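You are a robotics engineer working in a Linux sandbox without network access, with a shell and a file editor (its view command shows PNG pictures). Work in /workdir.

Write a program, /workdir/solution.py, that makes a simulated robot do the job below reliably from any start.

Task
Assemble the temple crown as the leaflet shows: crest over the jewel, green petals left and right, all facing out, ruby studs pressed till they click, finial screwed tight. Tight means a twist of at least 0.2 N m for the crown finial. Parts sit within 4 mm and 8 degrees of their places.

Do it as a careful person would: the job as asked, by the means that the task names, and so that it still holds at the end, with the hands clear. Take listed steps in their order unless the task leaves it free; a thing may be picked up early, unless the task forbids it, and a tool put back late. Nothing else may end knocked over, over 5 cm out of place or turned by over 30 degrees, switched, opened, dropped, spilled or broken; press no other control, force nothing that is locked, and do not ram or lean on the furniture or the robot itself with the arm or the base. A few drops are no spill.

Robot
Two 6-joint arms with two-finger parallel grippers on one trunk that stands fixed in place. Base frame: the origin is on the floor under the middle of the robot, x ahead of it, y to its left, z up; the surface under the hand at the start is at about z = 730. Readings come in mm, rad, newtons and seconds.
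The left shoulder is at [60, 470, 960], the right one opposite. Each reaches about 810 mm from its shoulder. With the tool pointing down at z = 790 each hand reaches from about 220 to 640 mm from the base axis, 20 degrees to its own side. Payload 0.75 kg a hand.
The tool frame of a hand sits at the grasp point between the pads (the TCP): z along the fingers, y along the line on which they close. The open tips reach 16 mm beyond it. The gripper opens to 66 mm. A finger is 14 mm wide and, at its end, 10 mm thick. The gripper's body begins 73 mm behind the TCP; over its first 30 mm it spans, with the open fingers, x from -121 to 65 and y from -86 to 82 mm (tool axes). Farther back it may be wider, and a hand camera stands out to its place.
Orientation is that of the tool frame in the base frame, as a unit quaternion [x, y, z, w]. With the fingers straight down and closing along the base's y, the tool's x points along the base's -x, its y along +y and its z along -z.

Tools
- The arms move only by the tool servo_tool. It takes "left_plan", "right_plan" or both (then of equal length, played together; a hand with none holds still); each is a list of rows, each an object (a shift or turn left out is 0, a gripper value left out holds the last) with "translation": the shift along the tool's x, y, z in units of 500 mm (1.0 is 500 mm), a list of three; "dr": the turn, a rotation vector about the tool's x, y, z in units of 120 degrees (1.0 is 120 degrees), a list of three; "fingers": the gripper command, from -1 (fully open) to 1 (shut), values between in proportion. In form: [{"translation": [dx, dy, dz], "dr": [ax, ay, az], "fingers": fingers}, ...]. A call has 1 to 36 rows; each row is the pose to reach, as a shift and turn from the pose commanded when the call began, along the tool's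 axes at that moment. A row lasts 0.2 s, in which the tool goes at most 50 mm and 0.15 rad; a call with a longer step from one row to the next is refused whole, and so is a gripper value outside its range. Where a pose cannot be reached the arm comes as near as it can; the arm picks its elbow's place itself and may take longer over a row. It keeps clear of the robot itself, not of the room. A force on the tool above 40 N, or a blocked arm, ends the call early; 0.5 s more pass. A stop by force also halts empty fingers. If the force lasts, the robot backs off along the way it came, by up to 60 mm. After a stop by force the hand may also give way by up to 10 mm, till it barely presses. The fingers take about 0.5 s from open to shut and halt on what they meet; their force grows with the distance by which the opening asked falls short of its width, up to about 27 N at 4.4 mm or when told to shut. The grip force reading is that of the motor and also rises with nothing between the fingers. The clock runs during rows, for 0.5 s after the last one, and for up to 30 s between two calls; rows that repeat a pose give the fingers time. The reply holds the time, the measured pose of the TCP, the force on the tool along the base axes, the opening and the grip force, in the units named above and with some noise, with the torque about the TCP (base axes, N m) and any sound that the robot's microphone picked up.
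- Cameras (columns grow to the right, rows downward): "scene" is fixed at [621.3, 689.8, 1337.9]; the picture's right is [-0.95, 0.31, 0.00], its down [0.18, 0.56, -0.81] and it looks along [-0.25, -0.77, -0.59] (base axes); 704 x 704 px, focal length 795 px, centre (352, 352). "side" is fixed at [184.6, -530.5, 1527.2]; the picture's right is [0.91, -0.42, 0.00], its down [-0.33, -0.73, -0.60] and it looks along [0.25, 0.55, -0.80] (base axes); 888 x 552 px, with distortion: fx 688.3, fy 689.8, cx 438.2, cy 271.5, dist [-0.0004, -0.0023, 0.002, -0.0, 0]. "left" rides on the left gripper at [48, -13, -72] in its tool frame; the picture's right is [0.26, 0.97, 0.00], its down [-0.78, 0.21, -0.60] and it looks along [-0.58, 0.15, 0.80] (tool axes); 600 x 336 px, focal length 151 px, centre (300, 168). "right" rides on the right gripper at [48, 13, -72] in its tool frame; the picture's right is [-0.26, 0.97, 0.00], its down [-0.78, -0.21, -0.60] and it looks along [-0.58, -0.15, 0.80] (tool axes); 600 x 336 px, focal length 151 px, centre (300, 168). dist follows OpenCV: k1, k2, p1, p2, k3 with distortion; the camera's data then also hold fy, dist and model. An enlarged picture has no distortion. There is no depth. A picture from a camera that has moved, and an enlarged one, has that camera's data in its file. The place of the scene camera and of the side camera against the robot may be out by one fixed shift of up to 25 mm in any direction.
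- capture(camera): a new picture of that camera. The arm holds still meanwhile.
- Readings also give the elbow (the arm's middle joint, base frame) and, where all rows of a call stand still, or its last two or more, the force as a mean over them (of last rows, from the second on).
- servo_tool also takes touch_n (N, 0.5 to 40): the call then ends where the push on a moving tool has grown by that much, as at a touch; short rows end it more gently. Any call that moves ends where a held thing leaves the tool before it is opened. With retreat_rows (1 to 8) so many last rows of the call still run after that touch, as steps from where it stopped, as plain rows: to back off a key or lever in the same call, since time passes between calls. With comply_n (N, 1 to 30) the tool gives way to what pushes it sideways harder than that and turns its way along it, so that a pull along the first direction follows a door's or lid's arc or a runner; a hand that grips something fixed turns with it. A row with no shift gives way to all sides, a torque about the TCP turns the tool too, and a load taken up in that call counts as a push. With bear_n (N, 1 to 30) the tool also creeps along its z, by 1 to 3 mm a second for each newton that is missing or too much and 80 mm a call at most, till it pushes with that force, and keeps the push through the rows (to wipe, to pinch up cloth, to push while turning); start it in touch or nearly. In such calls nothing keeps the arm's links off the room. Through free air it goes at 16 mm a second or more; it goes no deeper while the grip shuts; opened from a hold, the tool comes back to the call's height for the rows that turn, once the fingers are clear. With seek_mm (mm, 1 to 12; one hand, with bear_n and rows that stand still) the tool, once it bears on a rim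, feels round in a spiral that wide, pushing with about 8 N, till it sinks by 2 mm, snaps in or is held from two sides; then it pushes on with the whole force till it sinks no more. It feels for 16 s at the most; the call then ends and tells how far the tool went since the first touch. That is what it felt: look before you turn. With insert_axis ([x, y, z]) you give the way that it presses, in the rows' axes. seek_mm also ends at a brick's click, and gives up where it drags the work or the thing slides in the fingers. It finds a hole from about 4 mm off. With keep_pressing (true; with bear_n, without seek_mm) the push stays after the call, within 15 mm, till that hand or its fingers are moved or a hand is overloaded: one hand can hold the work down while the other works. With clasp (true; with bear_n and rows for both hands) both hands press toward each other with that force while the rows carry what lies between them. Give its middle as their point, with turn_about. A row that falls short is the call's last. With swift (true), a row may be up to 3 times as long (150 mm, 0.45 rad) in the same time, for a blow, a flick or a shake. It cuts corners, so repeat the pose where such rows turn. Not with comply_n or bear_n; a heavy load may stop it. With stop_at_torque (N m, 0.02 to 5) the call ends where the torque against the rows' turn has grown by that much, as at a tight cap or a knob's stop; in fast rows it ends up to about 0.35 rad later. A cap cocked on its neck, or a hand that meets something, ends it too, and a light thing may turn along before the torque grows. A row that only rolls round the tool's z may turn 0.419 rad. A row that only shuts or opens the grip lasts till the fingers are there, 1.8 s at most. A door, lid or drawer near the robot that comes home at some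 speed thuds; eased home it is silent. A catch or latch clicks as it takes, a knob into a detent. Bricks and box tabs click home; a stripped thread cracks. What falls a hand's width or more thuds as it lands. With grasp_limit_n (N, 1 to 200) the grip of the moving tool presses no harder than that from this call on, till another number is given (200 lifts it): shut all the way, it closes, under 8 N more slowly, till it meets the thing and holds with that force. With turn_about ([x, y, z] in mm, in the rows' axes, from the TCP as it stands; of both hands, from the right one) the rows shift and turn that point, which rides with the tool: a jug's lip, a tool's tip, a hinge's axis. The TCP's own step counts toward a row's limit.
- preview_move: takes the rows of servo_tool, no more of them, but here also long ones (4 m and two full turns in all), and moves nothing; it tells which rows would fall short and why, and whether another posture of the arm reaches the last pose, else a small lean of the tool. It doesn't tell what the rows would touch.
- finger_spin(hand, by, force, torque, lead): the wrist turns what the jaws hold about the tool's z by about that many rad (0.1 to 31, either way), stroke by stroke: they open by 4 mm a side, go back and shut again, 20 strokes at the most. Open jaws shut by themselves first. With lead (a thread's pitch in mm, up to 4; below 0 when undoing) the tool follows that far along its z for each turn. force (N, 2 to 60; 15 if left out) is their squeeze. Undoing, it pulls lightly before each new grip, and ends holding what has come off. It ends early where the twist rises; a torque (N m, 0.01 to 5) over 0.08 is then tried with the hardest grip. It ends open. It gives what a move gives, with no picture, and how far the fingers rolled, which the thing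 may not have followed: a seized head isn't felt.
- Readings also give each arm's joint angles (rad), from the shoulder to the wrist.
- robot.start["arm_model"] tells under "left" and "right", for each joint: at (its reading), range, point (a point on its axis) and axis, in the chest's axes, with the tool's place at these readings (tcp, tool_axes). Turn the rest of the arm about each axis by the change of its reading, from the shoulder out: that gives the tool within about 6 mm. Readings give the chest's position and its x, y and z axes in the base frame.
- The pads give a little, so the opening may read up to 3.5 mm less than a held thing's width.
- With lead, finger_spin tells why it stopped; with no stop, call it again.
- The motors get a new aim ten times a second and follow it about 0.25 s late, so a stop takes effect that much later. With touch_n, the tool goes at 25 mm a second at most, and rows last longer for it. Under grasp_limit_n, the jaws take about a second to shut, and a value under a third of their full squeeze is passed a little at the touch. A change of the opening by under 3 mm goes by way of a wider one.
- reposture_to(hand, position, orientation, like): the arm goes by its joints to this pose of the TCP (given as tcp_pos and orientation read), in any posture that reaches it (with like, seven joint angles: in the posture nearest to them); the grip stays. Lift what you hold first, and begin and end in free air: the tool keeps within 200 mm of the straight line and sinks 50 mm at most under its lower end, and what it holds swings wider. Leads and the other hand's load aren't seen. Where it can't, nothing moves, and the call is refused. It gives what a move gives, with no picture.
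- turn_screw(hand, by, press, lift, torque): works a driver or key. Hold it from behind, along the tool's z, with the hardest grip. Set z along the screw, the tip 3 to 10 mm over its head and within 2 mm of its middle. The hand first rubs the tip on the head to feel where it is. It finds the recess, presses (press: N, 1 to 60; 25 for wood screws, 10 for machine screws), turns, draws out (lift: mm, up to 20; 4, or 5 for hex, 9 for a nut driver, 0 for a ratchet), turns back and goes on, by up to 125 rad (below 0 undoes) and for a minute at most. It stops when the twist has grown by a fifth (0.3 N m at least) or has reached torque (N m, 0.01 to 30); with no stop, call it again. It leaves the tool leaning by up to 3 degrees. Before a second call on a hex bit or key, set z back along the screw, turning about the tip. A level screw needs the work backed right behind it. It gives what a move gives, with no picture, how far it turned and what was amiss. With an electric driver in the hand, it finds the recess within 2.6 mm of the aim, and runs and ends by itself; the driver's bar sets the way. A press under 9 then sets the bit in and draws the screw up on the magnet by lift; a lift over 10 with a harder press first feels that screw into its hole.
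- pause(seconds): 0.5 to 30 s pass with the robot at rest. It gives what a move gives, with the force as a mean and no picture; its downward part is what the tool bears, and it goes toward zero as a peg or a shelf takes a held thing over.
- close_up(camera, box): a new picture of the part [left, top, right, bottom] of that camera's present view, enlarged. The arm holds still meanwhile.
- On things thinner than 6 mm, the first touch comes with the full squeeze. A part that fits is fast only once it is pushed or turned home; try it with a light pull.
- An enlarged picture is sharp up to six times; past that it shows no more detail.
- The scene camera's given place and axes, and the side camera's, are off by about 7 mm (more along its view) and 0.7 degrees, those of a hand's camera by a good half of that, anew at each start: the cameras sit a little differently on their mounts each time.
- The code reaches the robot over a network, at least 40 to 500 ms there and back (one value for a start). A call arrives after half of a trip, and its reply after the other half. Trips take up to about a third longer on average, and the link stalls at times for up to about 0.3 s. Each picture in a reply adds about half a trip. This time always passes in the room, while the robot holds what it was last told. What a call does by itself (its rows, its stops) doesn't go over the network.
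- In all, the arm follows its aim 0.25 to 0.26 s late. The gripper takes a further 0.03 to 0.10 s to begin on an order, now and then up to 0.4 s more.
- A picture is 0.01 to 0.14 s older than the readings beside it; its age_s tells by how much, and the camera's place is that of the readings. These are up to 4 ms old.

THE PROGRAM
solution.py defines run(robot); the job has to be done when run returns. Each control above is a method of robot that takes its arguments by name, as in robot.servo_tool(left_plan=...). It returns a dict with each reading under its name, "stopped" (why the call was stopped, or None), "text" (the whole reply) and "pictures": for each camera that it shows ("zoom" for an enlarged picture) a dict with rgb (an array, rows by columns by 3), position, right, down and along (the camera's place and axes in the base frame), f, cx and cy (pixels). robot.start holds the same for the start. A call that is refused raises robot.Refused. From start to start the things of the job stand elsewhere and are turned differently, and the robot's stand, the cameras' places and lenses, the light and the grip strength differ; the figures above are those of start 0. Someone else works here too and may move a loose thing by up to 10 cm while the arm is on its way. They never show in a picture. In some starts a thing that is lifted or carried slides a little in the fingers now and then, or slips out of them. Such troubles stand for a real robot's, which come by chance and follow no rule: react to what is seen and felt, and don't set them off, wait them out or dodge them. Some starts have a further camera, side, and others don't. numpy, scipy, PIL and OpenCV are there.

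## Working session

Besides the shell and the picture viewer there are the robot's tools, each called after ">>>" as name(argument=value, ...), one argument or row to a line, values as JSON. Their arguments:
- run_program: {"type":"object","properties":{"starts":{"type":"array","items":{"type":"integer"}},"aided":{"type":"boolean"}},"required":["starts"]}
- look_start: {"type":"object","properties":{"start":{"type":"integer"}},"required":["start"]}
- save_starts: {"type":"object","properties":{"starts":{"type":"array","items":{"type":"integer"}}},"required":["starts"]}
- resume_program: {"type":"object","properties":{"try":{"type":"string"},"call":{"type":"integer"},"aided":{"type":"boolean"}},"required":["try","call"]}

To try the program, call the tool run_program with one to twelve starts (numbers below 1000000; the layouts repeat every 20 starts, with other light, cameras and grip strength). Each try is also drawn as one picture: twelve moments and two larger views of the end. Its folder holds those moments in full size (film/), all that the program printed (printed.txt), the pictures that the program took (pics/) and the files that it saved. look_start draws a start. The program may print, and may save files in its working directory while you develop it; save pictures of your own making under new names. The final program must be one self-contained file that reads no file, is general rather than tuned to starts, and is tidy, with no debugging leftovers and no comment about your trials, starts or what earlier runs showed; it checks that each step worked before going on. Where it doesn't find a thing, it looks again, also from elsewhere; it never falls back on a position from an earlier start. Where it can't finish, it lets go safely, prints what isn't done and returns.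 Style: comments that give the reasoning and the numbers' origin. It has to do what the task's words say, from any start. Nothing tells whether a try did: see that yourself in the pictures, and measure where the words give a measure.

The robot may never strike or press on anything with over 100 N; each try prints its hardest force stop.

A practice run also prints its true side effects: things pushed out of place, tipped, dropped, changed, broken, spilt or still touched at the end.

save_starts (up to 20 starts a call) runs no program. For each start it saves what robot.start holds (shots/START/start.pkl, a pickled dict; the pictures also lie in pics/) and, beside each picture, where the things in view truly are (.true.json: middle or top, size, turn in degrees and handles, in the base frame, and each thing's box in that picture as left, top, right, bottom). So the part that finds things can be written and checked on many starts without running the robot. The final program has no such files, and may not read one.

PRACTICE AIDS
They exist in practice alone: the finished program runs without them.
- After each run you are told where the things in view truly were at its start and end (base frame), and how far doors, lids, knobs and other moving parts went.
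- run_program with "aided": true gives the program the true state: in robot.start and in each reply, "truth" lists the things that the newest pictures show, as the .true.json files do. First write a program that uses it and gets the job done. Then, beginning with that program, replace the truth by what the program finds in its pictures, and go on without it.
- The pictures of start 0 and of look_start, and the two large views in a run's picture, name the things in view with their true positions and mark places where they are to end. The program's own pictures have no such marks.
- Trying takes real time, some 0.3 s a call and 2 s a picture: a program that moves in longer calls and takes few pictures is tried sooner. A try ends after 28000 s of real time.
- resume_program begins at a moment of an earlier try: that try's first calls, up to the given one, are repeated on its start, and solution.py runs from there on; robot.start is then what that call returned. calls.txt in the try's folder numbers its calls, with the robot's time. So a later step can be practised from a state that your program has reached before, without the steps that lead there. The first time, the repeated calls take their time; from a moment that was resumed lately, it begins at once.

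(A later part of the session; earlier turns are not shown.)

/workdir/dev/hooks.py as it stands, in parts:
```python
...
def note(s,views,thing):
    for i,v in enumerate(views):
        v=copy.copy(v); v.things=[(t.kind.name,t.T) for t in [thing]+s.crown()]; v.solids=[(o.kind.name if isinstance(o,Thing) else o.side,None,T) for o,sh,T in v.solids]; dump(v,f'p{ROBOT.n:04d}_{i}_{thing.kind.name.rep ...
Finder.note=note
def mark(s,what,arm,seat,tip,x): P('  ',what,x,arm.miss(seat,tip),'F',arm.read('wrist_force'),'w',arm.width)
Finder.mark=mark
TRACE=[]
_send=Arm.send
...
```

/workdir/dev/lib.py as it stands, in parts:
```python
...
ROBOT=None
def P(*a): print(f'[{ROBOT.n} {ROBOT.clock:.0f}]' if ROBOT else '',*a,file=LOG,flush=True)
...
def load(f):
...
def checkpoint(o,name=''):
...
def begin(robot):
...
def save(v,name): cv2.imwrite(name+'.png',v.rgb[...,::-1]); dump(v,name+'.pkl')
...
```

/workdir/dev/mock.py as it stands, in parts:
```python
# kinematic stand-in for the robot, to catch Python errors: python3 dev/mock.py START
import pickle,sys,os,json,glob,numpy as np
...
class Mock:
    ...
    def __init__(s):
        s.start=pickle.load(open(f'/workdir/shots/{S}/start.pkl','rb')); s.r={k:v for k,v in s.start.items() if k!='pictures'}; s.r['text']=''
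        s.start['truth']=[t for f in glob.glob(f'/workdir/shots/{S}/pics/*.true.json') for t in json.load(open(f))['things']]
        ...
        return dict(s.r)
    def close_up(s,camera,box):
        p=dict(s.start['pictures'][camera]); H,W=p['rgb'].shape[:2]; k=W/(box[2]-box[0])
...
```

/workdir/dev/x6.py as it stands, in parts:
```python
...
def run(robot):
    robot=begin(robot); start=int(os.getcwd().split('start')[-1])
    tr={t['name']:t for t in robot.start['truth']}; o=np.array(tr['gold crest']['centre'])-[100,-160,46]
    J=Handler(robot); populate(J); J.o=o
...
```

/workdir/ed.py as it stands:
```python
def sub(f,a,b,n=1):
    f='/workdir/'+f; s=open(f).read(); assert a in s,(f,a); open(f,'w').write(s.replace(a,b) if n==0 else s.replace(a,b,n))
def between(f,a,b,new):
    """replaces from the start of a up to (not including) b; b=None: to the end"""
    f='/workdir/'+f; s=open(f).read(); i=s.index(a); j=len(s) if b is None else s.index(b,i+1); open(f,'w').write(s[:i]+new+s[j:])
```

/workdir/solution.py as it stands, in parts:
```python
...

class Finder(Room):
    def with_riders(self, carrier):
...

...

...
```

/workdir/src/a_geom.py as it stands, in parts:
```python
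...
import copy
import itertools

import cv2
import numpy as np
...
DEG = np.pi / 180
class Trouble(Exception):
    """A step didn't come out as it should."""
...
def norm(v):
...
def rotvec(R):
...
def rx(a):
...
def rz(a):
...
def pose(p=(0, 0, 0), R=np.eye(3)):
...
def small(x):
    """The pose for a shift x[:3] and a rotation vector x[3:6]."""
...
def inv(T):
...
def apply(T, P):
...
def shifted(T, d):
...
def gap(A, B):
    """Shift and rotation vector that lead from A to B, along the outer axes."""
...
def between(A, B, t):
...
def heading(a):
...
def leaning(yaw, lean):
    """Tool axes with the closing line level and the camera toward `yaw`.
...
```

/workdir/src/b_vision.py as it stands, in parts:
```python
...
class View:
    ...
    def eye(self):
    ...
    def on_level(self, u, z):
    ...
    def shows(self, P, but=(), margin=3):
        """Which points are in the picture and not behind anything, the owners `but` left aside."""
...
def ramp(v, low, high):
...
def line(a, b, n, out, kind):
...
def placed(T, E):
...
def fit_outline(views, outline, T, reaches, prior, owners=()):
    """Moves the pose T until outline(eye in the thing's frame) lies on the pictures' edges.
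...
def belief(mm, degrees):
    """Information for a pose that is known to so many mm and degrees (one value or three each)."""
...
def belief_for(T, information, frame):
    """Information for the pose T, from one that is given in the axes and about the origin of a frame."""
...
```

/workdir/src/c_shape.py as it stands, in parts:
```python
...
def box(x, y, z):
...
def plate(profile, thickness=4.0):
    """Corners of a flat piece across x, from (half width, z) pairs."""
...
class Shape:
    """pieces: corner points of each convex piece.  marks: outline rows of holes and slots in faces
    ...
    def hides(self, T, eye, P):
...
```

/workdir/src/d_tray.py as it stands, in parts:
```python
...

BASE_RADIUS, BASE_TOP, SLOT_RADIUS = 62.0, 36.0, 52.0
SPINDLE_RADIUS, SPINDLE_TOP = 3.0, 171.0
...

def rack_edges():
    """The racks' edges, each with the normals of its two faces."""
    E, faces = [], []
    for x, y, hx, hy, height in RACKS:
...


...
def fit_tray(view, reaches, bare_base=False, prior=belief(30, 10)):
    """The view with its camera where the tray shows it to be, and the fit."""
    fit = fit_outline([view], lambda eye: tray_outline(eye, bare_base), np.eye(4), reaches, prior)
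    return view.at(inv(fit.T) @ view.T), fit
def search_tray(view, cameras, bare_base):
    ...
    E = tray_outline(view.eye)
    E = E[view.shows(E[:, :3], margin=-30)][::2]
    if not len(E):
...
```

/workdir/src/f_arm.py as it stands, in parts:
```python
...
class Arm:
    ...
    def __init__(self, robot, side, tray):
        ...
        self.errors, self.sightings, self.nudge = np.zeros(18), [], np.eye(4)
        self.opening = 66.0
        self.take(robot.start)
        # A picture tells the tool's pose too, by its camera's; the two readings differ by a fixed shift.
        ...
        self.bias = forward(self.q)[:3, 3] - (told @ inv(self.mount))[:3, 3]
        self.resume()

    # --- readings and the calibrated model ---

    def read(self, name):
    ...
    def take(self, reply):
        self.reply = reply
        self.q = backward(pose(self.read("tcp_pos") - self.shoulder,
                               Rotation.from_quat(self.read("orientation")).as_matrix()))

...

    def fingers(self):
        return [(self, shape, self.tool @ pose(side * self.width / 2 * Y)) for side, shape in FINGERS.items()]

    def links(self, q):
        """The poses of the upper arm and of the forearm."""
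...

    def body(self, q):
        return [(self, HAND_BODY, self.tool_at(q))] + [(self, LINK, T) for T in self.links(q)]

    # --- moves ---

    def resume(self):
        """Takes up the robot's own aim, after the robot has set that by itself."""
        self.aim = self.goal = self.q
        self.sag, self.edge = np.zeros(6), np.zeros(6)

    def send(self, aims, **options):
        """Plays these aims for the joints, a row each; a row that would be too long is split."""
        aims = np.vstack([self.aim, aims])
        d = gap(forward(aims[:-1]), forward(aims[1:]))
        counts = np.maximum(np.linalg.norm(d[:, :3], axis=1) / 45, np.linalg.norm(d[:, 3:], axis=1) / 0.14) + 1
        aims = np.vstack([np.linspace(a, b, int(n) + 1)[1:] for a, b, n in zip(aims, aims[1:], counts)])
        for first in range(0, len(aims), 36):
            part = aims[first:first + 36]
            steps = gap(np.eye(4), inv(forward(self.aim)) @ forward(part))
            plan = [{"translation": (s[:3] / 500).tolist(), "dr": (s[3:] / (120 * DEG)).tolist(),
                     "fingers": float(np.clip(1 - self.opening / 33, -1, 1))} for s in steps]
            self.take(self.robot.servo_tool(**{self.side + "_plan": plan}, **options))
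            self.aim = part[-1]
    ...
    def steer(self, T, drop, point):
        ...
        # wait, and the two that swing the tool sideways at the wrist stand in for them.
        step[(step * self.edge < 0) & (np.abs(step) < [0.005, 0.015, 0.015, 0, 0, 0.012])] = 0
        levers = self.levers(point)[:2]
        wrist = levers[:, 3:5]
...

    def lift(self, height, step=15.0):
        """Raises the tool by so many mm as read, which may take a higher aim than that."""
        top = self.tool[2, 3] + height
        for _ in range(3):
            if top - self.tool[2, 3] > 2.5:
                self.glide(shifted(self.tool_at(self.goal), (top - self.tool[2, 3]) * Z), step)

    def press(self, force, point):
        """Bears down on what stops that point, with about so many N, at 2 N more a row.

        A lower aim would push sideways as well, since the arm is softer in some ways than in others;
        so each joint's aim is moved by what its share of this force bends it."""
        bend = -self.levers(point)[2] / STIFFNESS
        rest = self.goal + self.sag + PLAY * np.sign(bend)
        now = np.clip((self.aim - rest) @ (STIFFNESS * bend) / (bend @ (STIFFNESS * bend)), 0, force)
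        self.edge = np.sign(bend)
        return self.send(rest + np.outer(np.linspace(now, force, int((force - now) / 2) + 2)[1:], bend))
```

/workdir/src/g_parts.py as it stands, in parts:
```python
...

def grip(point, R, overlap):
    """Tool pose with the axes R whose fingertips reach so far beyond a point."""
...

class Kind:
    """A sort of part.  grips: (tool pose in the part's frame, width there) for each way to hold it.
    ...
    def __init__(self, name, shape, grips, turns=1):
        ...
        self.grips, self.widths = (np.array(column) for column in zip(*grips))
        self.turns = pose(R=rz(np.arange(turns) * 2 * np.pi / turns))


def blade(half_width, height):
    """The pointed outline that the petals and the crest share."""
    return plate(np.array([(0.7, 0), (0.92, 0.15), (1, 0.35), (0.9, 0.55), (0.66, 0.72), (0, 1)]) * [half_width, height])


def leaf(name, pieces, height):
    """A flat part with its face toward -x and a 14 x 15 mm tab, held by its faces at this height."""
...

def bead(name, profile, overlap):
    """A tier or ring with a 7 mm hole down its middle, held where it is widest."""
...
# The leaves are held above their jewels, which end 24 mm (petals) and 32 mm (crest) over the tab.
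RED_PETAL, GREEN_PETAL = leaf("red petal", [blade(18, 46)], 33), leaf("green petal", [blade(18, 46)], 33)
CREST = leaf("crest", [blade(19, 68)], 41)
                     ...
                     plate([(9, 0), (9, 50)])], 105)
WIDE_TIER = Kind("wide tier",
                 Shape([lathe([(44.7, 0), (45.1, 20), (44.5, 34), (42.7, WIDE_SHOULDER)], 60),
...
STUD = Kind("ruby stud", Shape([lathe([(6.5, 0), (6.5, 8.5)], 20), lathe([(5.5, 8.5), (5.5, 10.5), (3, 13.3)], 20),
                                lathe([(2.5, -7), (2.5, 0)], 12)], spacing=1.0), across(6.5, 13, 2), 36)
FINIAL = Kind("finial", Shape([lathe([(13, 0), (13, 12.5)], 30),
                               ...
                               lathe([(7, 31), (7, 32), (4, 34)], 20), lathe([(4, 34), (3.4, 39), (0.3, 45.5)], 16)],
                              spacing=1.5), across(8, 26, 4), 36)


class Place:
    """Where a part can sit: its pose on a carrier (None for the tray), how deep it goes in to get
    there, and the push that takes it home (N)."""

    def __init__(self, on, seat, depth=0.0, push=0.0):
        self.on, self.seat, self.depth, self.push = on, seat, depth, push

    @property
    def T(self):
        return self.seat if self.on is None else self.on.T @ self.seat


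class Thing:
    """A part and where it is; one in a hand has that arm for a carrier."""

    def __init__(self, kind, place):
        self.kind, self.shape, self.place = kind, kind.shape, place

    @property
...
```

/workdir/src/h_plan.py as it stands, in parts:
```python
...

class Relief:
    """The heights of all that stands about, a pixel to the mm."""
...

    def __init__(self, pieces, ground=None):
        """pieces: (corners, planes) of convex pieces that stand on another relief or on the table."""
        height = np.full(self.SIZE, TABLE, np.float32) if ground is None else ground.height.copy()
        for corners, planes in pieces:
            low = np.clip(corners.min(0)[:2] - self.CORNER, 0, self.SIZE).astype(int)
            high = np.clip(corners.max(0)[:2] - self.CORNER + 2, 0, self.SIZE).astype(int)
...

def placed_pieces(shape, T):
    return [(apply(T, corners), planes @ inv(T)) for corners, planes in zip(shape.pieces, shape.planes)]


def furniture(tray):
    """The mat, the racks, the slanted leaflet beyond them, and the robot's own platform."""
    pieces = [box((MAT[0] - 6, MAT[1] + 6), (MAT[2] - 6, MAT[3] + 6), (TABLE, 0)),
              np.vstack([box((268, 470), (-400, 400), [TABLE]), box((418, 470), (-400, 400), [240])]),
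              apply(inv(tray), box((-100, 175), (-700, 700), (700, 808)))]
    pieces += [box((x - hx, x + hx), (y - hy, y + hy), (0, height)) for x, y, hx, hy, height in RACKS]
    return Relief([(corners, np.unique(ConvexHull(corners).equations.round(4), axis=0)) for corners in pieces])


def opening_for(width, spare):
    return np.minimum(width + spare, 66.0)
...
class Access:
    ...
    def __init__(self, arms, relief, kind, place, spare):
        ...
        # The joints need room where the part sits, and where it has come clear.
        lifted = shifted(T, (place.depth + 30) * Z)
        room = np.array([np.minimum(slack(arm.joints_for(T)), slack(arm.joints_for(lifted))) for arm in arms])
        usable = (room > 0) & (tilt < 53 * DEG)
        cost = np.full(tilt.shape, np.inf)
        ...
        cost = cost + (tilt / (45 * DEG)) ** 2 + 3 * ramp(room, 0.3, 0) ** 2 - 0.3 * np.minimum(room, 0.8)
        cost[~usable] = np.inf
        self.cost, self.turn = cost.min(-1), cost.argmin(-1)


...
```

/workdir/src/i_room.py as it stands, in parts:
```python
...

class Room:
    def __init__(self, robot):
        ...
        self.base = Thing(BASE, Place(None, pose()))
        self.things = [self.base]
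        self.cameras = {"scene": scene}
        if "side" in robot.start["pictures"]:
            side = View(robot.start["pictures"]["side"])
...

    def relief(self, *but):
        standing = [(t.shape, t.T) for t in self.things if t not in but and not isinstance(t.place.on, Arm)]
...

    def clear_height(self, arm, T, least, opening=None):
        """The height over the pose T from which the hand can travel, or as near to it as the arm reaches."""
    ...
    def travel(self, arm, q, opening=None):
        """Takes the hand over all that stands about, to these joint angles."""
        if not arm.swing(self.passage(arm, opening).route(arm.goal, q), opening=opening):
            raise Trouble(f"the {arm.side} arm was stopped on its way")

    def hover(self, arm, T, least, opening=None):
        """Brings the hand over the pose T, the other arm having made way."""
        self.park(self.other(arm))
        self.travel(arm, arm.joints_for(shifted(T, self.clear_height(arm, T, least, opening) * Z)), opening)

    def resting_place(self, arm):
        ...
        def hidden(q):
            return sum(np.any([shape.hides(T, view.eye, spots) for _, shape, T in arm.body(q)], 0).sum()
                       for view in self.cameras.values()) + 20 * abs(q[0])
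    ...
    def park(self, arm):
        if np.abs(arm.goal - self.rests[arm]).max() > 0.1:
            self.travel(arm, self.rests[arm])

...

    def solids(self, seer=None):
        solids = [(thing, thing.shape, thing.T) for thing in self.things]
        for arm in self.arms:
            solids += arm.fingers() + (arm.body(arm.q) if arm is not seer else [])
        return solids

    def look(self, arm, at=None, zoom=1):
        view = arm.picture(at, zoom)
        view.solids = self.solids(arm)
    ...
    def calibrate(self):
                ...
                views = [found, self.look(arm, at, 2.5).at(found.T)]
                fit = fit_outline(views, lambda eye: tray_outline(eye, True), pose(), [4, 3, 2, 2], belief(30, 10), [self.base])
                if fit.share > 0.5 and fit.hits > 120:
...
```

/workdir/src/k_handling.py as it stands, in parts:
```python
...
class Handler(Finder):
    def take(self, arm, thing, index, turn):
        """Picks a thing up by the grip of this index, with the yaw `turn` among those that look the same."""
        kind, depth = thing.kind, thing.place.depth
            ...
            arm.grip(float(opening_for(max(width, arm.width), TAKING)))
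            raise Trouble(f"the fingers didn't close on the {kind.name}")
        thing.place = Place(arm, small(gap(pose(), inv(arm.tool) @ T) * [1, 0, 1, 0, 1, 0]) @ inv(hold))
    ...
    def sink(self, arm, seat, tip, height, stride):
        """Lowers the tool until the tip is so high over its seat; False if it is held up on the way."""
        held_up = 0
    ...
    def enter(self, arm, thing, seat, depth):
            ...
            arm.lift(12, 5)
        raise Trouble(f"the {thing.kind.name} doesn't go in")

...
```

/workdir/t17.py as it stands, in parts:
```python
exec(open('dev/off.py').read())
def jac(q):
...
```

```bash
cd /workdir; cat > e1.py <<'E'
from ed import *
f='src/f_arm.py'
sub(f,'''        self.opening = 66.0
        self.take(robot.start)''','''        self.opening, self.heard = 66.0, []
        self.take(robot.start)''')
sub(f,'''        self.resume()

    # --- readings''','''        self.resume()
        self.adrift = False

    # --- readings''')
sub(f,'''        self.reply = reply
''','''        self.reply = reply
        self.heard += re.findall(r"\\w+", " ".join(re.findall("heard:(.*)", reply["text"])))
''')
sub(f,'''    @property
    def tool(self):''','''    @property
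    def push(self):
        """The upward force on the tool (N); friction alone reads up to 3 going down and -5 going up."""
        return self.read("wrist_force")[2]

    @property
    def tool(self):''')
between(f,'    def resume(self):','    def send(','''    def resume(self):
        """Takes the readings for the aim, after the robot has set that by itself."""
        self.aim = self.goal = self.q
        self.sag, self.edge, self.adrift = np.zeros(6), np.zeros(6), True

    def anchor(self):
        """Makes the aim known again, in free air: rows only tell how far it is to move."""
        q = self.q
        try:
            self.take(self.robot.reposture_to(hand=self.side, position=self.read("tcp_pos"),
                                              orientation=self.read("orientation"), like=self.read("joint angles")))
        except self.robot.Refused:
            return
        self.resume()
        self.aim, self.goal, self.adrift = q, q, False

''')
sub(f,'''        step[(step * self.edge < 0) & (np.abs(step) < [0.005, 0.015, 0.015, 0, 0, 0.012])] = 0
''','''        needless = (step * self.edge < 0) & (np.sign(step) * (goal - here) < 0.001)
        step[needless & (np.abs(step) < [0.005, 0.015, 0.015, 0, 0, 0.012])] = 0
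''')
between(f,'    def lift(self',None,'''    def lift(self, height, step=15.0):
        """Raises the tool by so many mm as read, which may take a higher aim; False if it is held fast."""
        top = self.tool[2, 3] + height
        for _ in range(4):
            left = top - self.tool[2, 3]
            if left < 2.5:
                break
            if not self.glide(shifted(self.tool_at(self.goal), left * Z), step) or self.push < -12:
                return False
        return True

    def bear(self, force, point):
        """Brings the push on what stops that point to about so many N, by 2 N a row.

        A lower aim would push sideways as well, since the arm is softer in some ways than in others;
        so each joint's aim is moved by what its share of this force bends it."""
        bend, more = -self.levers(point)[2] / STIFFNESS, force - self.push
        self.send(self.aim + np.outer(np.linspace(0, more, int(abs(more) / 2) + 2)[1:], bend))
        self.goal, self.edge = self.q, np.sign(bend) * (force > 3)
        self.sag = self.aim - self.q - PLAY * self.edge

    def relax(self, point):
        """Stops pushing or pulling, without moving."""
        for _ in range(3):
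            self.bear(0, point)
            if abs(self.push) < 2:
                break
''')
sub('src/a_geom.py','import itertools\n','import itertools\nimport re\n')
sub('src/i_room.py','''        """Takes the hand over all that stands about, to these joint angles."""
''','''        """Takes the hand over all that stands about, to these joint angles."""
        if arm.adrift:
            arm.anchor()
''')
f='src/g_parts.py'
between(f,'def grip(point','class Kind','''def grip(point, R, overlap, tip=TIP):
    """Tool pose with the axes R whose fingertips reach so far beyond a point."""
    return pose(point - R @ (tip - overlap * Z), R)


''')
E
python3 e1.py; python3 - <<'E'
import pickle
s=pickle.load(open('/workdir/shots/0/start.pkl','rb')); print(s.keys()); print(s['text'][-600:]); print(s['arm_model']['left'])
E
```

```text
dict_keys(['stopped', 'text', 'clock', 'left_tcp_pos', 'left_orientation', 'left_wrist_force', 'left_moment', 'left_gripper_width', 'left_finger_force', 'left_joint angles', 'left_elbow', 'right_tcp_pos', 'right_orientation', 'right_wrist_force', 'right_moment', 'right_gripper_width', 'right_finger_force', 'right_joint angles', 'right_elbow', 'chest position', 'chest axes', 'pictures', 'arm_model'])
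, -0.2]
left_moment: [0.01, 0.0, -0.01]
left_gripper_width: 66.0
left_finger_force: 0.1
left_joint angles: [0.789, 0.449, 0.0, 1.253, 0.0, 1.464, 0.785]
left_elbow: [189.5, 339.0, 1204.8]
right_tcp_pos: [300.0, -187.9, 1075.6]
right_orientation: [-0.003, 1.0, -0.008, -0.005]
right_wrist_force: [0.2, 0.5, 0.4]
right_moment: [-0.01, 0.01, 0.04]
right_gripper_width: 65.8
right_finger_force: 0.0
right_joint angles: [0.867, 0.052, 0.0, 1.457, -0.002, 1.653, 0.862]
right_elbow: [109.8, -415.3, 1256.7]
chest position: [-0.1, -0.0, 960.0]
chest axes: [[1.0, 0.0, 0.0], [0.0, 1.0, 0.0], [0.0, 0.0, 1.0]]
{'at': [0.78854, 0.44803, 0.0, 1.25402, 0.0, 1.46398, 0.78522], 'range': [[-3.05433, 3.05433], [-1.81514, 1.22173], [0.0, 0.0], [0.03491, 3.10669], [-3.05433, 3.05433], [-1.8326, 2.19911], [-3.05433, 3.05433]], 'point': [[60.0, 470.0, -48.1], [60.0, 470.0, 0.0], [60.0, 470.0, 0.0], [189.5, 339.7, 244.6], [329.2, 199.1, 218.4], [399.1, 128.8, 205.3], [397.3, 130.6, 100.6]], 'axis': [[0.0, 0.0, -1.0], [0.7093, 0.7049, 0.0], [0.0, 0.0, 0.0], [0.7093, 0.7049, 0.0], [-0.6989, 0.7032, 0.1309], [0.7093, 0.7049, 0.0], [0.0172, -0.0173, 0.9997]], 'slides': [False, False, False, False, False, False, False], 'tcp': [395.8, 132.3, 5.6], 'tool_axes': [[-0.9999, 0.0023, 0.0165], [0.0026, 0.9998, 0.0173], [-0.0164, 0.0173, -0.9997]]}
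```

```bash
cd /workdir; cat > e2.py <<'E'
from ed import *
f='src/g_parts.py'
between(f,'def leaf(name','def bead(','''def leaf(name, pieces, height, edges):
    """A flat part with its face toward -x and a 14 x 15 mm tab.  It is held by its faces at this
    height; one that lies flat is held by its edges, at this (height, width)."""
    grips = [(grip(height * Z, leaning(yaw, lean), 3), 4.0)
             for yaw in (-90 * DEG, 90 * DEG) for lean in np.arange(-45, 46, 7.5) * DEG]
    grips += [(grip(edges[0] * Z, leaning(yaw, lean), 1.2), edges[1])
              for yaw in (0, np.pi) for lean in (-90 * DEG, 90 * DEG)]
    return Kind(name, Shape(pieces + [plate([(5.5, -15), (7, -13.5), (7, 0)])], spacing=1.2), grips)


def across(height, width, overlap, yaws=(0,), rise=0.0, tip=TIP):
    """Grips across a round part's axis, from all sides; `rise` keeps a leaning tip's corner up."""
    return [(grip((height + rise * abs(np.sin(lean))) * Z, leaning(yaw * DEG, lean), overlap, tip), width)
            for yaw in yaws for lean in np.arange(-180, 180, 7.5) * DEG]


''')
between(f,'RED_PETAL, GREEN_PETAL =','WIDE_TIER =','''RED_PETAL = leaf("red petal", [blade(18, 46)], 33, (16, 36))
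GREEN_PETAL = leaf("green petal", [blade(18, 46)], 33, (16, 36))
CREST = leaf("crest", [blade(19, 68)], 41, (23, 38))
HALO = leaf("halo", [plate([(48.5 * np.sin(a), 92.5 - 48.5 * np.cos(a)) for a in np.arange(0, 181, 10) * DEG]),
                     plate([(9, 0), (9, 50)])], 105, (30, 18))
''')
sub(f,'across(6.5, 13, 2), 36)','across(7.5, 13, 3.5, rise=3), 36)')
sub(f,'across(8, 26, 4), 36)','across(8, 26, 4, tip=TIP * Z), 36)')
between(f,'class Place:','    @property','''class Place:
    """Where a part can sit: its pose on a carrier (None for the tray), how deep it goes in to get
    there, and how far the tool may lean from the upright there."""

    def __init__(self, on, seat, depth=0.0, lean=53 * DEG):
        self.on, self.seat, self.depth, self.lean = on, seat, depth, lean

    def turned(self, turn):
        return Place(self.on, self.seat @ turn, self.depth, self.lean)

''')
sub(f,'''        self.turns = pose(R=rz(np.arange(turns) * 2 * np.pi / turns))
''','''        self.turns = pose(R=rz(np.arange(turns) * 2 * np.pi / turns))

    def held(self, grip, width):
        """The same kind with no other grip than this."""
        return Kind(self.name, self.shape, [(grip, width)], len(self.turns))
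''')
sub(f,'''class Place:''','''LEAVES, BEADS = (RED_PETAL, GREEN_PETAL, CREST, HALO), (ROUND_TIER, RING, SMALL_TIER)


class Place:''')
sub(f,'''spacing=1.5), across(8, 26, 4, tip=TIP * Z), 36)

''','''spacing=1.5), across(8, 26, 4, tip=TIP * Z), 36)
''')
sub(f,'36)\n\nLEAVES','36)\nLEAVES')
sub(f,'''        self.kind, self.shape, self.place = kind, kind.shape, place
''','''        self.kind, self.shape, self.place, self.lost = kind, kind.shape, place, False
''')
sub(f,'''    """A part and where it is; one in a hand has that arm for a carrier."""''','''    """A part and where it is, or was before it got lost; one in a hand has that arm for a carrier."""''')
f='src/h_plan.py'
sub(f,'shifted(T, (place.depth + 30) * Z)','shifted(T, (place.depth + 25) * Z)')
sub(f,'(tilt < 53 * DEG)','(tilt < place.lean)')
sub(f,'''        cost[~usable] = np.inf
''','''        cost[~usable] = np.inf
        cost[[arm is place.on for arm in arms]] = np.inf
''')
sub(f,'''    def __init__(self, pieces, ground=None):
        """pieces: (corners, planes) of convex pieces that stand on another relief or on the table."""
''','''    def __init__(self, solids, ground=None):
        """solids: (shape, pose) of all that stands on another relief or on the table."""
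''')
sub(f,'''        for corners, planes in pieces:
''','''        for corners, planes in (piece for solid in solids for piece in placed_pieces(*solid)):
''')
between(f,'def placed_pieces','def opening_for','''def furniture(tray):
    """The mat, the racks, the slanted leaflet beyond them, and the robot's own platform."""
    pieces = [box((MAT[0] - 6, MAT[1] + 6), (MAT[2] - 6, MAT[3] + 6), (TABLE, 0)),
              np.vstack([box((268, 470), (-400, 400), [TABLE]), box((418, 470), (-400, 400), [240])]),
              apply(inv(tray), box((-100, 175), (-700, 700), (700, 808)))]
    return Relief([(Shape(pieces, spacing=100), pose())] + [(shape, pose()) for shape in RACK_SHAPES])


''')
sub(f,'''class Relief:''','''def placed_pieces(shape, T):
    return [(apply(T, corners), planes @ inv(T)) for corners, planes in zip(shape.pieces, shape.planes)]


class Relief:''')
sub('src/d_tray.py','''

def rack_edges():''','''RACK_SHAPES = [Shape([box((x - hx, x + hx), (y - hy, y + hy), (0, height))], spacing=20, blur=0)
               for x, y, hx, hy, height in RACKS]


def rack_edges():''')
f='src/i_room.py'
between(f,'    def relief(self','    def clear_height','''    def relief(self, *but, more=()):
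        """The heights of the furniture, of the things but those and the held ones, and of more solids."""
        solids = [(thing.shape, thing.T) for thing in self.things
                  if thing not in but and not thing.lost and not isinstance(thing.place.on, Arm)] + list(more)
        key = b"".join(T.tobytes() for _, T in solids)
        if key != self.last_relief[0]:
            self.last_relief = key, Relief(solids, self.furniture)
        return self.last_relief[1]

    def parked(self, arm):
        return np.abs(arm.goal - self.rests[arm]).max() < 0.1

    # --- moves ---

    def passage(self, arm, opening=None):
        loads = [apply(thing.place.seat, thing.shape.points[::3]) for thing in self.held_by(arm)]
        more = [(ANYTHING_LOOSE, pose())]
        if self.offering is self.other(arm):
            more += [solid[1:] for solid in self.offering.solids(self.offering.q, self.offering.width)]
            more += [(thing.shape, thing.T) for thing in self.held_by(self.offering)]
        return Passage(arm, self.relief(more=more), max(arm.width, opening or 0), loads)

''')
sub(f,'''        self.things = [self.base]
''','''        self.things = [self.base]
        self.offering = None  # the arm that holds a thing up for the other to take
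''')
sub(f,'''        self.park(self.other(arm))
        self.travel(arm, arm.joints_for(shifted''','''        if self.offering is not self.other(arm):
            self.park(self.other(arm))
        self.travel(arm, arm.joints_for(shifted''')
sub(f,'''        if np.abs(arm.goal - self.rests[arm]).max() > 0.1:
''','''        if not self.parked(arm):
''')
between(f,'    def solids(self','    def look(','''    def solids(self, seer=None):
        solids = [(thing, thing.shape, thing.T) for thing in self.things if not thing.lost]
        solids += [(TRAY, shape, pose()) for shape in RACK_SHAPES]
        for arm in self.arms:
            solids += arm.solids(arm.q, arm.width)[:2 if arm is seer else None]  # its own body is behind it
        return solids

''')
sub(f,'in arm.body(q)], 0)','in arm.solids(q, 66)], 0)')
sub(f,'class Room:','''# Someone may put a loose part down anywhere, so the hands travel over the highest of them.
ANYTHING_LOOSE = Shape([box((-200, 260), (-450, 550), (TABLE, 45))], spacing=100)


class Room:''')
sub(f,'fit_outline(views, lambda eye: tray_outline(eye, True), pose(), [4, 3, 2, 2], belief(30, 10), [self.base])','fit_outline(views, lambda eye: tray_outline(eye, True), pose(), [4, 3, 2, 2], belief(30, 10), [self.base, TRAY])',0)
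f='src/d_tray.py'
sub(f,'np.eye(4), reaches, prior)','np.eye(4), reaches, prior, [TRAY])')
sub(f,'view.shows(E[:, :3], margin=-30)','view.shows(E[:, :3], [TRAY], -30)')
sub(f,'''BASE_RADIUS, BASE_TOP''','''TRAY = "tray"  # as the owner of its racks
BASE_RADIUS, BASE_TOP''')
f='src/f_arm.py'
between(f,'    def fingers(self)','    def links','')
between(f,'    def body(self','    # --- moves','''    def solids(self, q, width):
        """The two fingers, the hand and the links at these joint angles."""
        tool = self.tool_at(q)
        fingers = [(self, shape, tool @ pose(side * width / 2 * Y)) for side, shape in FINGERS.items()]
        return fingers + [(self, HAND_BODY, tool)] + [(self, LINK, T) for T in self.links(q)]

''')
E
python3 e2.py
cat > src/j_finder.py <<'E'
# ---------------------------------------------------------------------------------------------
# Measuring things whose places are roughly known
# ---------------------------------------------------------------------------------------------

# Of an outline in the right place 0.6 to 0.95 lies on edges, and of one in a wrong place under 0.3.
GOOD_FIT, SOME_FIT = 0.55, 0.4
# The fingers centre and square what they hold; it can slide, and swing about their closing line.
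IN_HAND = belief([2, 0.6, 2], [1.5, 4, 1.5])


class Finder(Room):
    def with_riders(self, carrier):
        return [carrier] + [thing for thing in self.things if thing.rides_on(carrier) and not thing.lost]

    def crown(self):
        return self.with_riders(self.base)

    def measure(self, things, views, prior, reaches=(6, 4, 3, 2), start=None):
        """Fits things that move as one to the views; the pose is that of the first."""
        seats = [inv(things[0].T) @ thing.T for thing in things]

        def outline(eye):
            parts = []
            for thing, seat in zip(things, seats):
                E = placed(seat, thing.shape.outline(apply(inv(seat), eye)))
                for other, other_seat in zip(things, seats):
                    if other is not thing:
                        E = E[~other.shape.hides(other_seat, eye, E[:, :3])]
                parts.append(E)
            return np.vstack(parts)

        return fit_outline(views, outline, things[0].T if start is None else start, reaches, prior, things)

    def measure_crown(self, views):
        """Follows the base, which slides on the mat, and the wide tier, which turns on the spindle."""
        for thing in self.crown():
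            if thing.kind in (BASE, WIDE_TIER):
                prior = belief([3, 3, 0.1], [0.05, 0.05, 3]) if thing is self.base else belief([0.6, 0.6, 0.2], [0.1, 0.1, 5])
                fit = self.measure(self.with_riders(thing), views, prior, (9, 6, 4, 3, 2))
                if fit.share < SOME_FIT:
                    raise Trouble(f"the {thing.kind.name} isn't where it was")
                thing.move(fit.T)

    def measure_in_hand(self, arm, thing, views):
        """Finds how the thing sits in the fingers, also after it has swung or slid down in them."""
        pads = arm.tool @ pose(TIP - 4 * Z)
        best = None
        for slide, swing in itertools.product((0, 5, 10), (0, -12, 12, -24, 24, -36, 36)):
            start = shifted(turned(thing.T, swing * DEG * pads[:3, 1], pads[:3, 3]), -slide * Z)
            fit = self.measure([thing], views, belief_for(start, IN_HAND, pads), start=start)
            if best is None or fit.share > best.share + 0.03:
                best = fit
            if best.share > GOOD_FIT + 0.1:
                break
        if best.share > SOME_FIT:
            thing.move(best.T)

    def confirm(self, arm, thing):
        """Looks whether the thing is there.  One that is plugged in is where its place is, so only
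        the others are measured: a leaf that shows its edge gives a worse pose than its rack does."""
        plugged = thing.place.depth > 0
        view = self.look_close(arm, thing.middle, 1.5 * thing.shape.radius + (40 if thing.rides_on(self.base) else 10))
        self.note([view], thing)
        if thing.rides_on(self.base):
            self.measure_crown([view])
        if plugged:
            fit = self.measure([thing], [view], belief(1, 1.5), (8, 5, 3, 2))
        elif isinstance(thing.place.on, Arm):
            fit = self.measure([thing], [view], belief(4, 4), (16, 12, 8, 5, 3, 2))
        else:
            fit = self.measure([thing], [view], belief([3, 3, 0.5], [1, 1, 3]), (12, 8, 5, 3, 2))
        if fit.share < SOME_FIT:
            thing.lost = not isinstance(thing.place.on, Arm)
            raise Trouble(f"the {thing.kind.name} isn't where it should be")
        if not plugged:
            thing.move(fit.T)
E
cat > src/l_handling.py <<'E'
# ---------------------------------------------------------------------------------------------
# Taking and putting
# ---------------------------------------------------------------------------------------------

# Offsets of the tries at a mouth, which takes a part from about 1.5 mm off; each group of tries
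# follows a new measurement.
PECKS = [np.zeros((2, 3)), 1.7 * heading(np.array([0, 180, 90, 270]) * DEG),
         2.8 * heading(np.array([45, 225, 135, 315]) * DEG)]
CONTACT = 6.0  # N; in free air, friction reads less than half of that


class Handler(Finder):
    def take(self, arm, thing, index, turn):
        """Picks a thing up by the grip of this index, with the yaw `turn` among those that look the same."""
        kind = thing.kind
        hold, width = kind.grips[index], kind.widths[index]
        thing.place = thing.place.turned(kind.turns[turn])
        planned = thing.middle
        self.hover(arm, thing.T @ hold, 45, float(opening_for(width, TAKING)))
        self.take_bearings(arm, thing.middle)
        self.confirm(arm, thing)
        if norm(thing.middle - planned) > 12:
            raise Trouble(f"the {kind.name} has been moved")
        top = apply(thing.T, thing.shape.points)[:, 2].max()
        arm.descend(thing.T @ hold, min(top - apply(thing.T @ hold, TIP)[2] + 10, 26), 3)
        self.confirm(arm, thing)
        T, place = thing.T @ hold, thing.place
        arm.descend(T, 0, 1.0)
        arm.grip(0)
        # The pads give, so the opening reads up to 3.5 mm less than the width.
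        if not max(width - 5, width / 3) < arm.width < width + 2:
            self.withdraw(arm)
            raise Trouble(f"the fingers didn't close on the {kind.name}")
        arm.gripped = arm.width
        thing.place = Place(arm, small(gap(pose(), inv(arm.tool) @ T) * [1, 0, 1, 0, 1, 0]) @ inv(hold))
        if self.offering:
            self.offering.grip(float(opening_for(self.offering.width + 3, TAKING)))
        if not arm.lift(place.depth + 10, 4):
            self.let_go(arm, thing, place)
            raise Trouble(f"the {kind.name} is stuck")
        self.rise(arm)
        self.end_offer()
        self.check_hold(arm, thing)

    def check_hold(self, arm, thing):
        if arm.width < arm.gripped / 2:
            thing.place, thing.lost = Place(None, thing.T), True
            raise Trouble(f"the {thing.kind.name} has slipped out of the fingers")

    def offer(self, arm, thing, q):
        """Holds the thing up for the other hand to take."""
        self.park(self.other(arm))
        self.travel(arm, q)
        self.check_hold(arm, thing)
        self.offering = arm

    def end_offer(self):
        """The hand on top leaves first."""
        if self.offering:
            self.park(self.other(self.offering))
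            giver, self.offering = self.offering, None
            self.park(giver)

    def access_as_held(self, arm, thing, place):
        return Access([arm], self.relief(), thing.kind.held(inv(thing.place.seat), arm.width + 2), place, LEAVING)

    def line_up(self, arm, thing, place):
        """Holds the thing just over its place and measures both; returns the place in the yaw to use."""
        for _ in range(3):
            access = self.access_as_held(arm, thing, place)
            if np.isinf(access.cost[0, 0]):
                break
            turned_place = place.turned(thing.kind.turns[access.turn[0, 0]])
            planned = turned_place.T @ inv(thing.place.seat)
            self.hover(arm, planned, place.depth + 35)
            self.take_bearings(arm, place.T[:3, 3])
            arm.descend(planned, place.depth + 15, 3)
            self.check_hold(arm, thing)
            at = apply(thing.T, thing.shape.low[2] * Z)
            views = [self.look_close(arm, at, thing.shape.radius + 30)] + self.watchers(at, 70, [thing])
            self.note(views, thing)
            if place.on is not None:
                self.measure_crown(views)
            self.measure_in_hand(arm, thing, views)
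            change = gap(planned, turned_place.T @ inv(thing.place.seat))
            if norm(change[:3]) < 6 and norm(change[3:]) < 8 * DEG:
                return turned_place
            self.rise(arm)
        raise Trouble(f"the {thing.kind.name} sits askew in the fingers")

    def sink(self, arm, seat, tip, height, stride):
        """Lowers the tool until the tip is so high over its seat; False if it is held up on the way."""
        for _ in range(60):
            left = arm.miss(seat, tip)[2] - height
            if left < 0.3:
                return True
            if arm.push > CONTACT:
                break
            arm.glide(shifted(arm.tool_at(arm.goal), -np.clip(left + 0.5, 2, stride) * Z), 3)
        return False

    def enter(self, arm, seat, tip, depth):
        """Feels the tip into a mouth that is so high over its seat."""
        arm.descend(seat, depth + 1.8, 0.6, tip)
        # On the mouth's chamfer it takes a few N more to make the arm give way sideways.
        if not self.sink(arm, seat, tip, depth - 4, 2.5):
            arm.bear(CONTACT + 4, tip)
            self.mark("nudge", arm, seat, tip, 5)
        return arm.miss(seat, tip)[2] < depth - 3

    def insert(self, arm, thing, place):
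        """Gets the thing started in its place; returns that, the tool's pose there and the thing's tip."""
        for offsets in PECKS:
            turned_place = self.line_up(arm, thing, place)
            seat, tip = turned_place.T @ inv(thing.place.seat), apply(thing.place.seat, thing.shape.low[2] * Z)
            for offset in offsets:
                if not place.depth or self.enter(arm, shifted(seat, offset), tip, place.depth):
                    return turned_place, seat, tip
                arm.relax(tip)
                arm.lift(12, 5)
                self.check_hold(arm, thing)
            self.rise(arm)
        raise Trouble(f"the {thing.kind.name} doesn't go in")

    def put(self, arm, thing, place):
        place, seat, tip = self.insert(arm, thing, place)
        if not place.depth:
            arm.descend(seat, 3, 1.5, tip)
        for _ in range(4):
            self.sink(arm, seat, tip, -4, 12)
            if arm.miss(seat, tip)[2] < 3.5:
                break
            arm.bear(CONTACT + 6, tip)
        else:
            raise Trouble(f"the {thing.kind.name} doesn't go down to its seat")
        if thing.kind is STUD and place.on is not None:
            self.snap(arm, tip)
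        self.let_go(arm, thing, place)

    def snap(self, arm, point):
        """Presses harder and harder until a stud is heard to snap in; most do at under 10 N."""
        for force in (10, 15, 20, 25):
            if not snapped(arm.heard):
                arm.bear(force, point)

    def let_go(self, arm, thing, place):
        arm.relax(apply(thing.place.seat, thing.shape.low[2] * Z))
        thing.place = place
        self.withdraw(arm)

    def withdraw(self, arm):
        arm.grip(float(opening_for(arm.width + 2, LEAVING)))
        arm.lift(20, 5)
        self.rise(arm, 25)


def snapped(sounds):
    """Whether a stud is fast after these sounds: it snaps in, and pops out."""
    return [sound for sound in sounds if sound in ("snap", "click", "pop")][-1:] in (["snap"], ["click"])
E
rm src/k_handling.py
cat > src/m_carry.py <<'E'
# ---------------------------------------------------------------------------------------------
# Ways from here to there.  Where no one grip serves at both ends, the part is put down on the
# way and taken anew; one that is upside down or lies on its side is handed from hand to hand.
# ---------------------------------------------------------------------------------------------

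STOP_COST, OFFER_COST = 6.0, 14.0  # on the scale of Access, where a tight squeeze costs 8


class Carrier(Handler):
    def vacant(self, place, but):
        return all(other is but or other.lost or norm(other.T[:2, 3] - place.T[:2, 3]) > 8
                   or abs(other.T[2, 3] - place.T[2, 3]) > 25 for other in self.things)

    def stops(self, thing):
        """The places where this thing can wait, upright."""
        if thing.kind in LEAVES:
            places = PETAL_RACKS + [CREST_RACK]
            if len(self.crown()) < 8:  # later the wide tier is in the way
                places += [Place(self.base, slot(degrees), 15) for degrees in range(0, 360, 45)]
            return [place.turned(pose(R=rz(yaw))) for place in places if self.vacant(place, thing) for yaw in (0, np.pi)]
        if thing.kind is STUD:
            return [place for place in STUD_RACKS if self.vacant(place, thing)]
        spots = box(np.arange(MAT[0] + 50, MAT[1] - 30, 40), np.arange(-120, 300, 40), [0])
        free = spots[self.relief(thing).rise(pose(spots), np.zeros((1, 3)), [int(thing.shape.high[0]) + 25])[0] <= 0]
        return [Place(None, pose(spot)) for spot in sorted(free, key=lambda spot: norm(spot - self.base.T[:3, 3]))[:10]]

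    def onward(self, thing, target):
        """(access, cost from there on) for the target and for each stop on the way to it."""
        relief = self.relief(thing)
        goal = Access(self.arms, relief, thing.kind, target, LEAVING)
        stops = [Access(self.arms, relief, thing.kind, place, TAKING) for place in self.stops(thing)]
        ways = [(goal, 0.0)]
        for _ in range(2):
            ways = ways[:1] + [(stop, STOP_COST + min(best_carry(stop, access)[0] + cost for access, cost in ways))
                               for stop in stops]
        return ways

    def offer_for(self, thing, source, ways):
        """The best way of holding the thing up for the other hand: cost, arm's and grip's index, joints."""
        kind, best = thing.kind, (np.inf,)
        middle = (self.arms[0].root[:3, 3] + self.arms[1].root[:3, 3]) / 2
        spots = pose(middle + box((220, 300), (-80, 0, 80), (40, 100)))
        T = (spots[:, None] @ pose(R=rz(np.arange(0, 360, 15) * DEG))).reshape(-1, 4, 4)
        for flat in np.argsort(source.cost, axis=None)[:12]:
            i, index = np.unravel_index(flat, source.cost.shape)
            giver, width = self.arms[i], kind.widths[index]
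            q = giver.joints_for(T @ kind.grips[index])
            passage = Passage(giver, self.relief(thing), width, [])
            room = np.where(passage.grade(q) == len(Passage.ASIDE), slack(q), -1)
            for k in np.argsort(-room)[:3]:
                cost = source.cost[i, index] + OFFER_COST + 3 * ramp(room[k], 0.5, 0)
                if room[k] > 0.05 and cost < best[0]:
                    relief = self.relief(thing, more=[solid[1:] for solid in giver.solids(q[k], width)])
                    taking = Access(self.arms, relief, kind, Place(None, T[k]), TAKING)
                    taking.cost[i] = np.inf
                    cost += min(best_carry(taking, access)[0] + rest for access, rest in ways)
                    best = min(best, (cost, i, index, q[k]), key=lambda way: way[0])
        return best

    def source(self, thing):
        more = [solid[1:] for solid in self.offering.solids(self.offering.q, self.offering.width)] if self.offering else []
        return Access(self.arms, self.relief(thing, more=more), thing.kind, thing.place, TAKING)

    def next_leg(self, things, target):
        """The cheapest start toward the target for any of these things, which are alike:
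        thing, arm, grip's index, yaw's index, and the place to put it or the joints to offer it at."""
        sources, legs = [self.source(thing) for thing in things], []

        def consider(thing, source, ways):
            for access, rest in ways:
                cost, i, index = best_carry(source, access)
                legs.append((cost + rest, thing, self.arms[i], index, source.turn[i, index], access.place))

        for thing, source in zip(things, sources):
            consider(thing, source, [(Access(self.arms, self.relief(thing), thing.kind, target, LEAVING), 0)])
        if min(leg[0] for leg in legs) > STOP_COST:
            for thing, source in zip(things, sources):
                ways = self.onward(thing, target)
                consider(thing, source, ways)
                if min(leg[0] for leg in legs) > OFFER_COST + 6 and not self.offering:
                    cost, *way = self.offer_for(thing, source, ways)
                    if way:
                        legs.append((cost, thing, self.arms[way[0]], way[1], source.turn[way[0], way[1]], way[2]))
        best = min(legs, key=lambda leg: leg[0])
        if np.isinf(best[0]):
            raise Trouble(f"no hand can get the {things[0].kind.name} to its place")
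        self.chosen(best)
        return best[1:]

    def fetch(self, things, target):
        """Returns an arm and the one of these things that it holds by a grip that serves at the target."""
        for _ in range(5):
            thing, arm, index, turn, end = self.next_leg(things, target)
            self.take(arm, thing, index, turn)
            if end is target:
                return arm, thing
            if isinstance(end, Place):
                self.put(arm, thing, end)
            else:
                self.offer(arm, thing, end)
            things = [thing]
        raise Trouble(f"the {things[0].kind.name} gets no nearer to its place")
E
sed -i 's/^class Finder(Room):/class Finder(Room):/' src/j_finder.py
python3 - <<'E'
from ed import *
sub('src/f_arm.py','self.opening, self.heard = 66.0, []','self.opening, self.gripped, self.heard = 66.0, 0.0, []')
sub('dev/hooks.py','TRACE=[]','''def chosen(s,b):
    t,A,g=b[1],b[2],b[3]; G=t.kind.grips[g]; e=b[5]
    P('==',t.kind.name,t.T[:3,3],'->',e.T[:3,3] if isinstance(e,Place) else ('offer',e,A.tool_at(e)[:3,3]),A.side[0].upper(),round(b[0],1),'lean',round(np.arctan2(-G[2,0],-G[2,2])/DEG))
Finder.chosen=chosen
TRACE=[]''')
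sub('dev/off.py',"o.kind.name","o.kind.name") if False else None
sub('dev/hooks.py',"o.kind.name if isinstance(o,Thing) else o.side","o.kind.name if isinstance(o,Thing) else getattr(o,'side',o)")
E
cat > dev/x8.py <<'E'
FIN={0:None,19:(207,221),1:(191,104),14:(142,85)}
def populate(J):
    J.things+=[Thing(k,p) for k,p in zip([RED_PETAL,RED_PETAL,GREEN_PETAL,RED_PETAL,RED_PETAL,GREEN_PETAL],PETAL_RACKS)]
    J.things+=[Thing(CREST,CREST_RACK),Thing(HALO,HALO_STAND)]+[Thing(STUD,p) for p in STUD_RACKS]
def carry(J,kind,place):
    A,t=J.fetch([t for t in J.things if t.kind is kind and not t.rides_on(J.base)],place); A.heard.clear(); J.put(A,t,place)
    try: J.confirm(A,t)
    except Trouble as e: P('TROUBLE',e); t.lost=False
    P('  truth',[(x['centre'],x['yaw'],x['tilt']) for x in ROBOT.last.get('truth',[]) if kind.name in x['name'] and norm(x['centre']-J.o-t.middle)<20],'model',t.middle+J.o,'base',J.base.T[:2,3],rotvec(J.base.T[:3,:3])[2]/DEG,A.heard)
    checkpoint(J); return t
def finial(J):
    place=Place(J.base,pose(164*Z),7,3*DEG)
    A,t=J.fetch([t for t in J.things if t.kind is FINIAL],place); checkpoint(J,'finial held')
    pl=J.line_up(A,t,place); seat,tip=pl.T@inv(t.place.seat),t.place.seat[:3,3]
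    A.descend(seat,8.8,0.6,tip); J.sink(A,seat,tip,0,2.5); checkpoint(J,'finial on')
    for k in range(5):
        A.take(ROBOT.finger_spin(hand=A.side,by=12.6,lead=1,force=15,torque=0.3)); A.resume()
        P('spin',A.miss(seat,tip),A.width,A.read('wrist_force'),A.read('moment')); P(A.reply['text'][:300])
        for i,v in enumerate(J.watchers(pl.T[:3,3]-40*Z,120,[t])): save(v,f'spin{k}_{i}')
        if 'twist' in A.reply['text'] and k>1: break
    t.place=pl; J.withdraw(A); checkpoint(J,'spun')
@guarded
def run(robot):
    robot=begin(robot); start=int(os.getcwd().split('start')[-1])
    tr={t['name']:t for t in robot.start['truth']}; o=np.array(tr['gold crest']['centre'])-[100,-160,46]
    J=Carrier(robot); populate(J); J.o=o
    for k in (WIDE_TIER,ROUND_TIER,RING,SMALL_TIER):
        x=tr[k.name]; R=rz((x['yaw']+30)*DEG)@rx(np.pi*(x['tilt']>150)); J.things.append(Thing(k,Place(None,pose(np.array(x['centre'])-o-R@k.shape.middle,R))))
    xy=FIN[start%20] or J.cameras['scene'].on_level([221,508],7)[:2]
    J.things.append(Thing(FINIAL,Place(None,pose([*xy,0]))))
    J.calibrate(); P('origin',o,J.cameras.keys()); checkpoint(J,'calibrated')
    b=J.base
    for k,a in [(CREST,180)]+[(RED_PETAL,a) for a in(45,135,315,225)]+[(GREEN_PETAL,90),(GREEN_PETAL,270)] if start>=40 else []:
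        carry(J,k,Place(b,slot(a),15))
    w=carry(J,WIDE_TIER,Place(b,pose(36*Z),135))
    for p in STUD_HOLES[:6 if start>=40 else 1]: carry(J,STUD,Place(w,pose(p),7))
    for k,z in((ROUND_TIER,92),(RING,124),(SMALL_TIER,137)): carry(J,k,Place(b,pose(z*Z),171-z))
    finial(J)
    carry(J,HALO,Place(b,slot(0),15))
    for A in J.arms: J.park(A)
    checkpoint(J)
E
./build.sh dev/lib.py dev/hooks.py dev/x8.py
python3 - <<'E'
from ed import *
sub('dev/mock.py','''    def close_up(''','''    def finger_spin(s,**k): return dict(s.r)
    def reposture_to(s,**k): return dict(s.r)
    def close_up(''')
sub('dev/mock.py',"s.r['text']=''","s.r['text']=''; s.r['left_wrist_force']=s.r['right_wrist_force']=[0,0,0]")
E
for s in 0 1 14; do (time python3 dev/mock.py $s "exec(open('/workdir/dev/patch.py').read())") 2>&1 | grep real; grep -E "==|CRASH|Error|Trouble|line " /tmp/m_start$s/log.txt | cut -c1-200; done
```

```text
real	0m24.441s
[37 29] == wide tier [ 55. 131.   0.] -> [ 0.  0. 36.] L 0.6 lean 30
[50 42] CRASH Traceback (most recent call last):
  File "/workdir/solution.py", line 1693, in run
  File "/workdir/solution.py", line 1821, in run
  File "/workdir/solution.py", line 1792, in carry
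  File "/workdir/solution.py", line 1651, in fetch
  File "/workdir/solution.py", line 1439, in take
  File "/workdir/solution.py", line 1444, in check_hold
    raise Trouble(f"the {thing.kind.name} has slipped out of the fingers")
Trouble: the wide tier has slipped out of the fingers
real	0m32.129s
[37 32] == wide tier [  5. 126.   0.] -> [ 0.  0. 36.] L 0.6 lean 30
[50 45] CRASH Traceback (most recent call last):
  File "/workdir/solution.py", line 1693, in run
  File "/workdir/solution.py", line 1821, in run
  File "/workdir/solution.py", line 1792, in carry
  File "/workdir/solution.py", line 1651, in fetch
  File "/workdir/solution.py", line 1439, in take
  File "/workdir/solution.py", line 1444, in check_hold
    raise Trouble(f"the {thing.kind.name} has slipped out of the fingers")
Trouble: the wide tier has slipped out of the fingers
real	0m28.079s
[37 31] == wide tier [-11. 260.   0.] -> [ 0.  0. 36.] L 0.6 lean 30
[50 44] CRASH Traceback (most recent call last):
  File "/workdir/solution.py", line 1693, in run
  File "/workdir/solution.py", line 1821, in run
  File "/workdir/solution.py", line 1792, in carry
  File "/workdir/solution.py", line 1651, in fetch
  File "/workdir/solution.py", line 1439, in take
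  File "/workdir/solution.py", line 1444, in check_hold
    raise Trouble(f"the {thing.kind.name} has slipped out of the fingers")
Trouble: the wide tier has slipped out of the fingers
```

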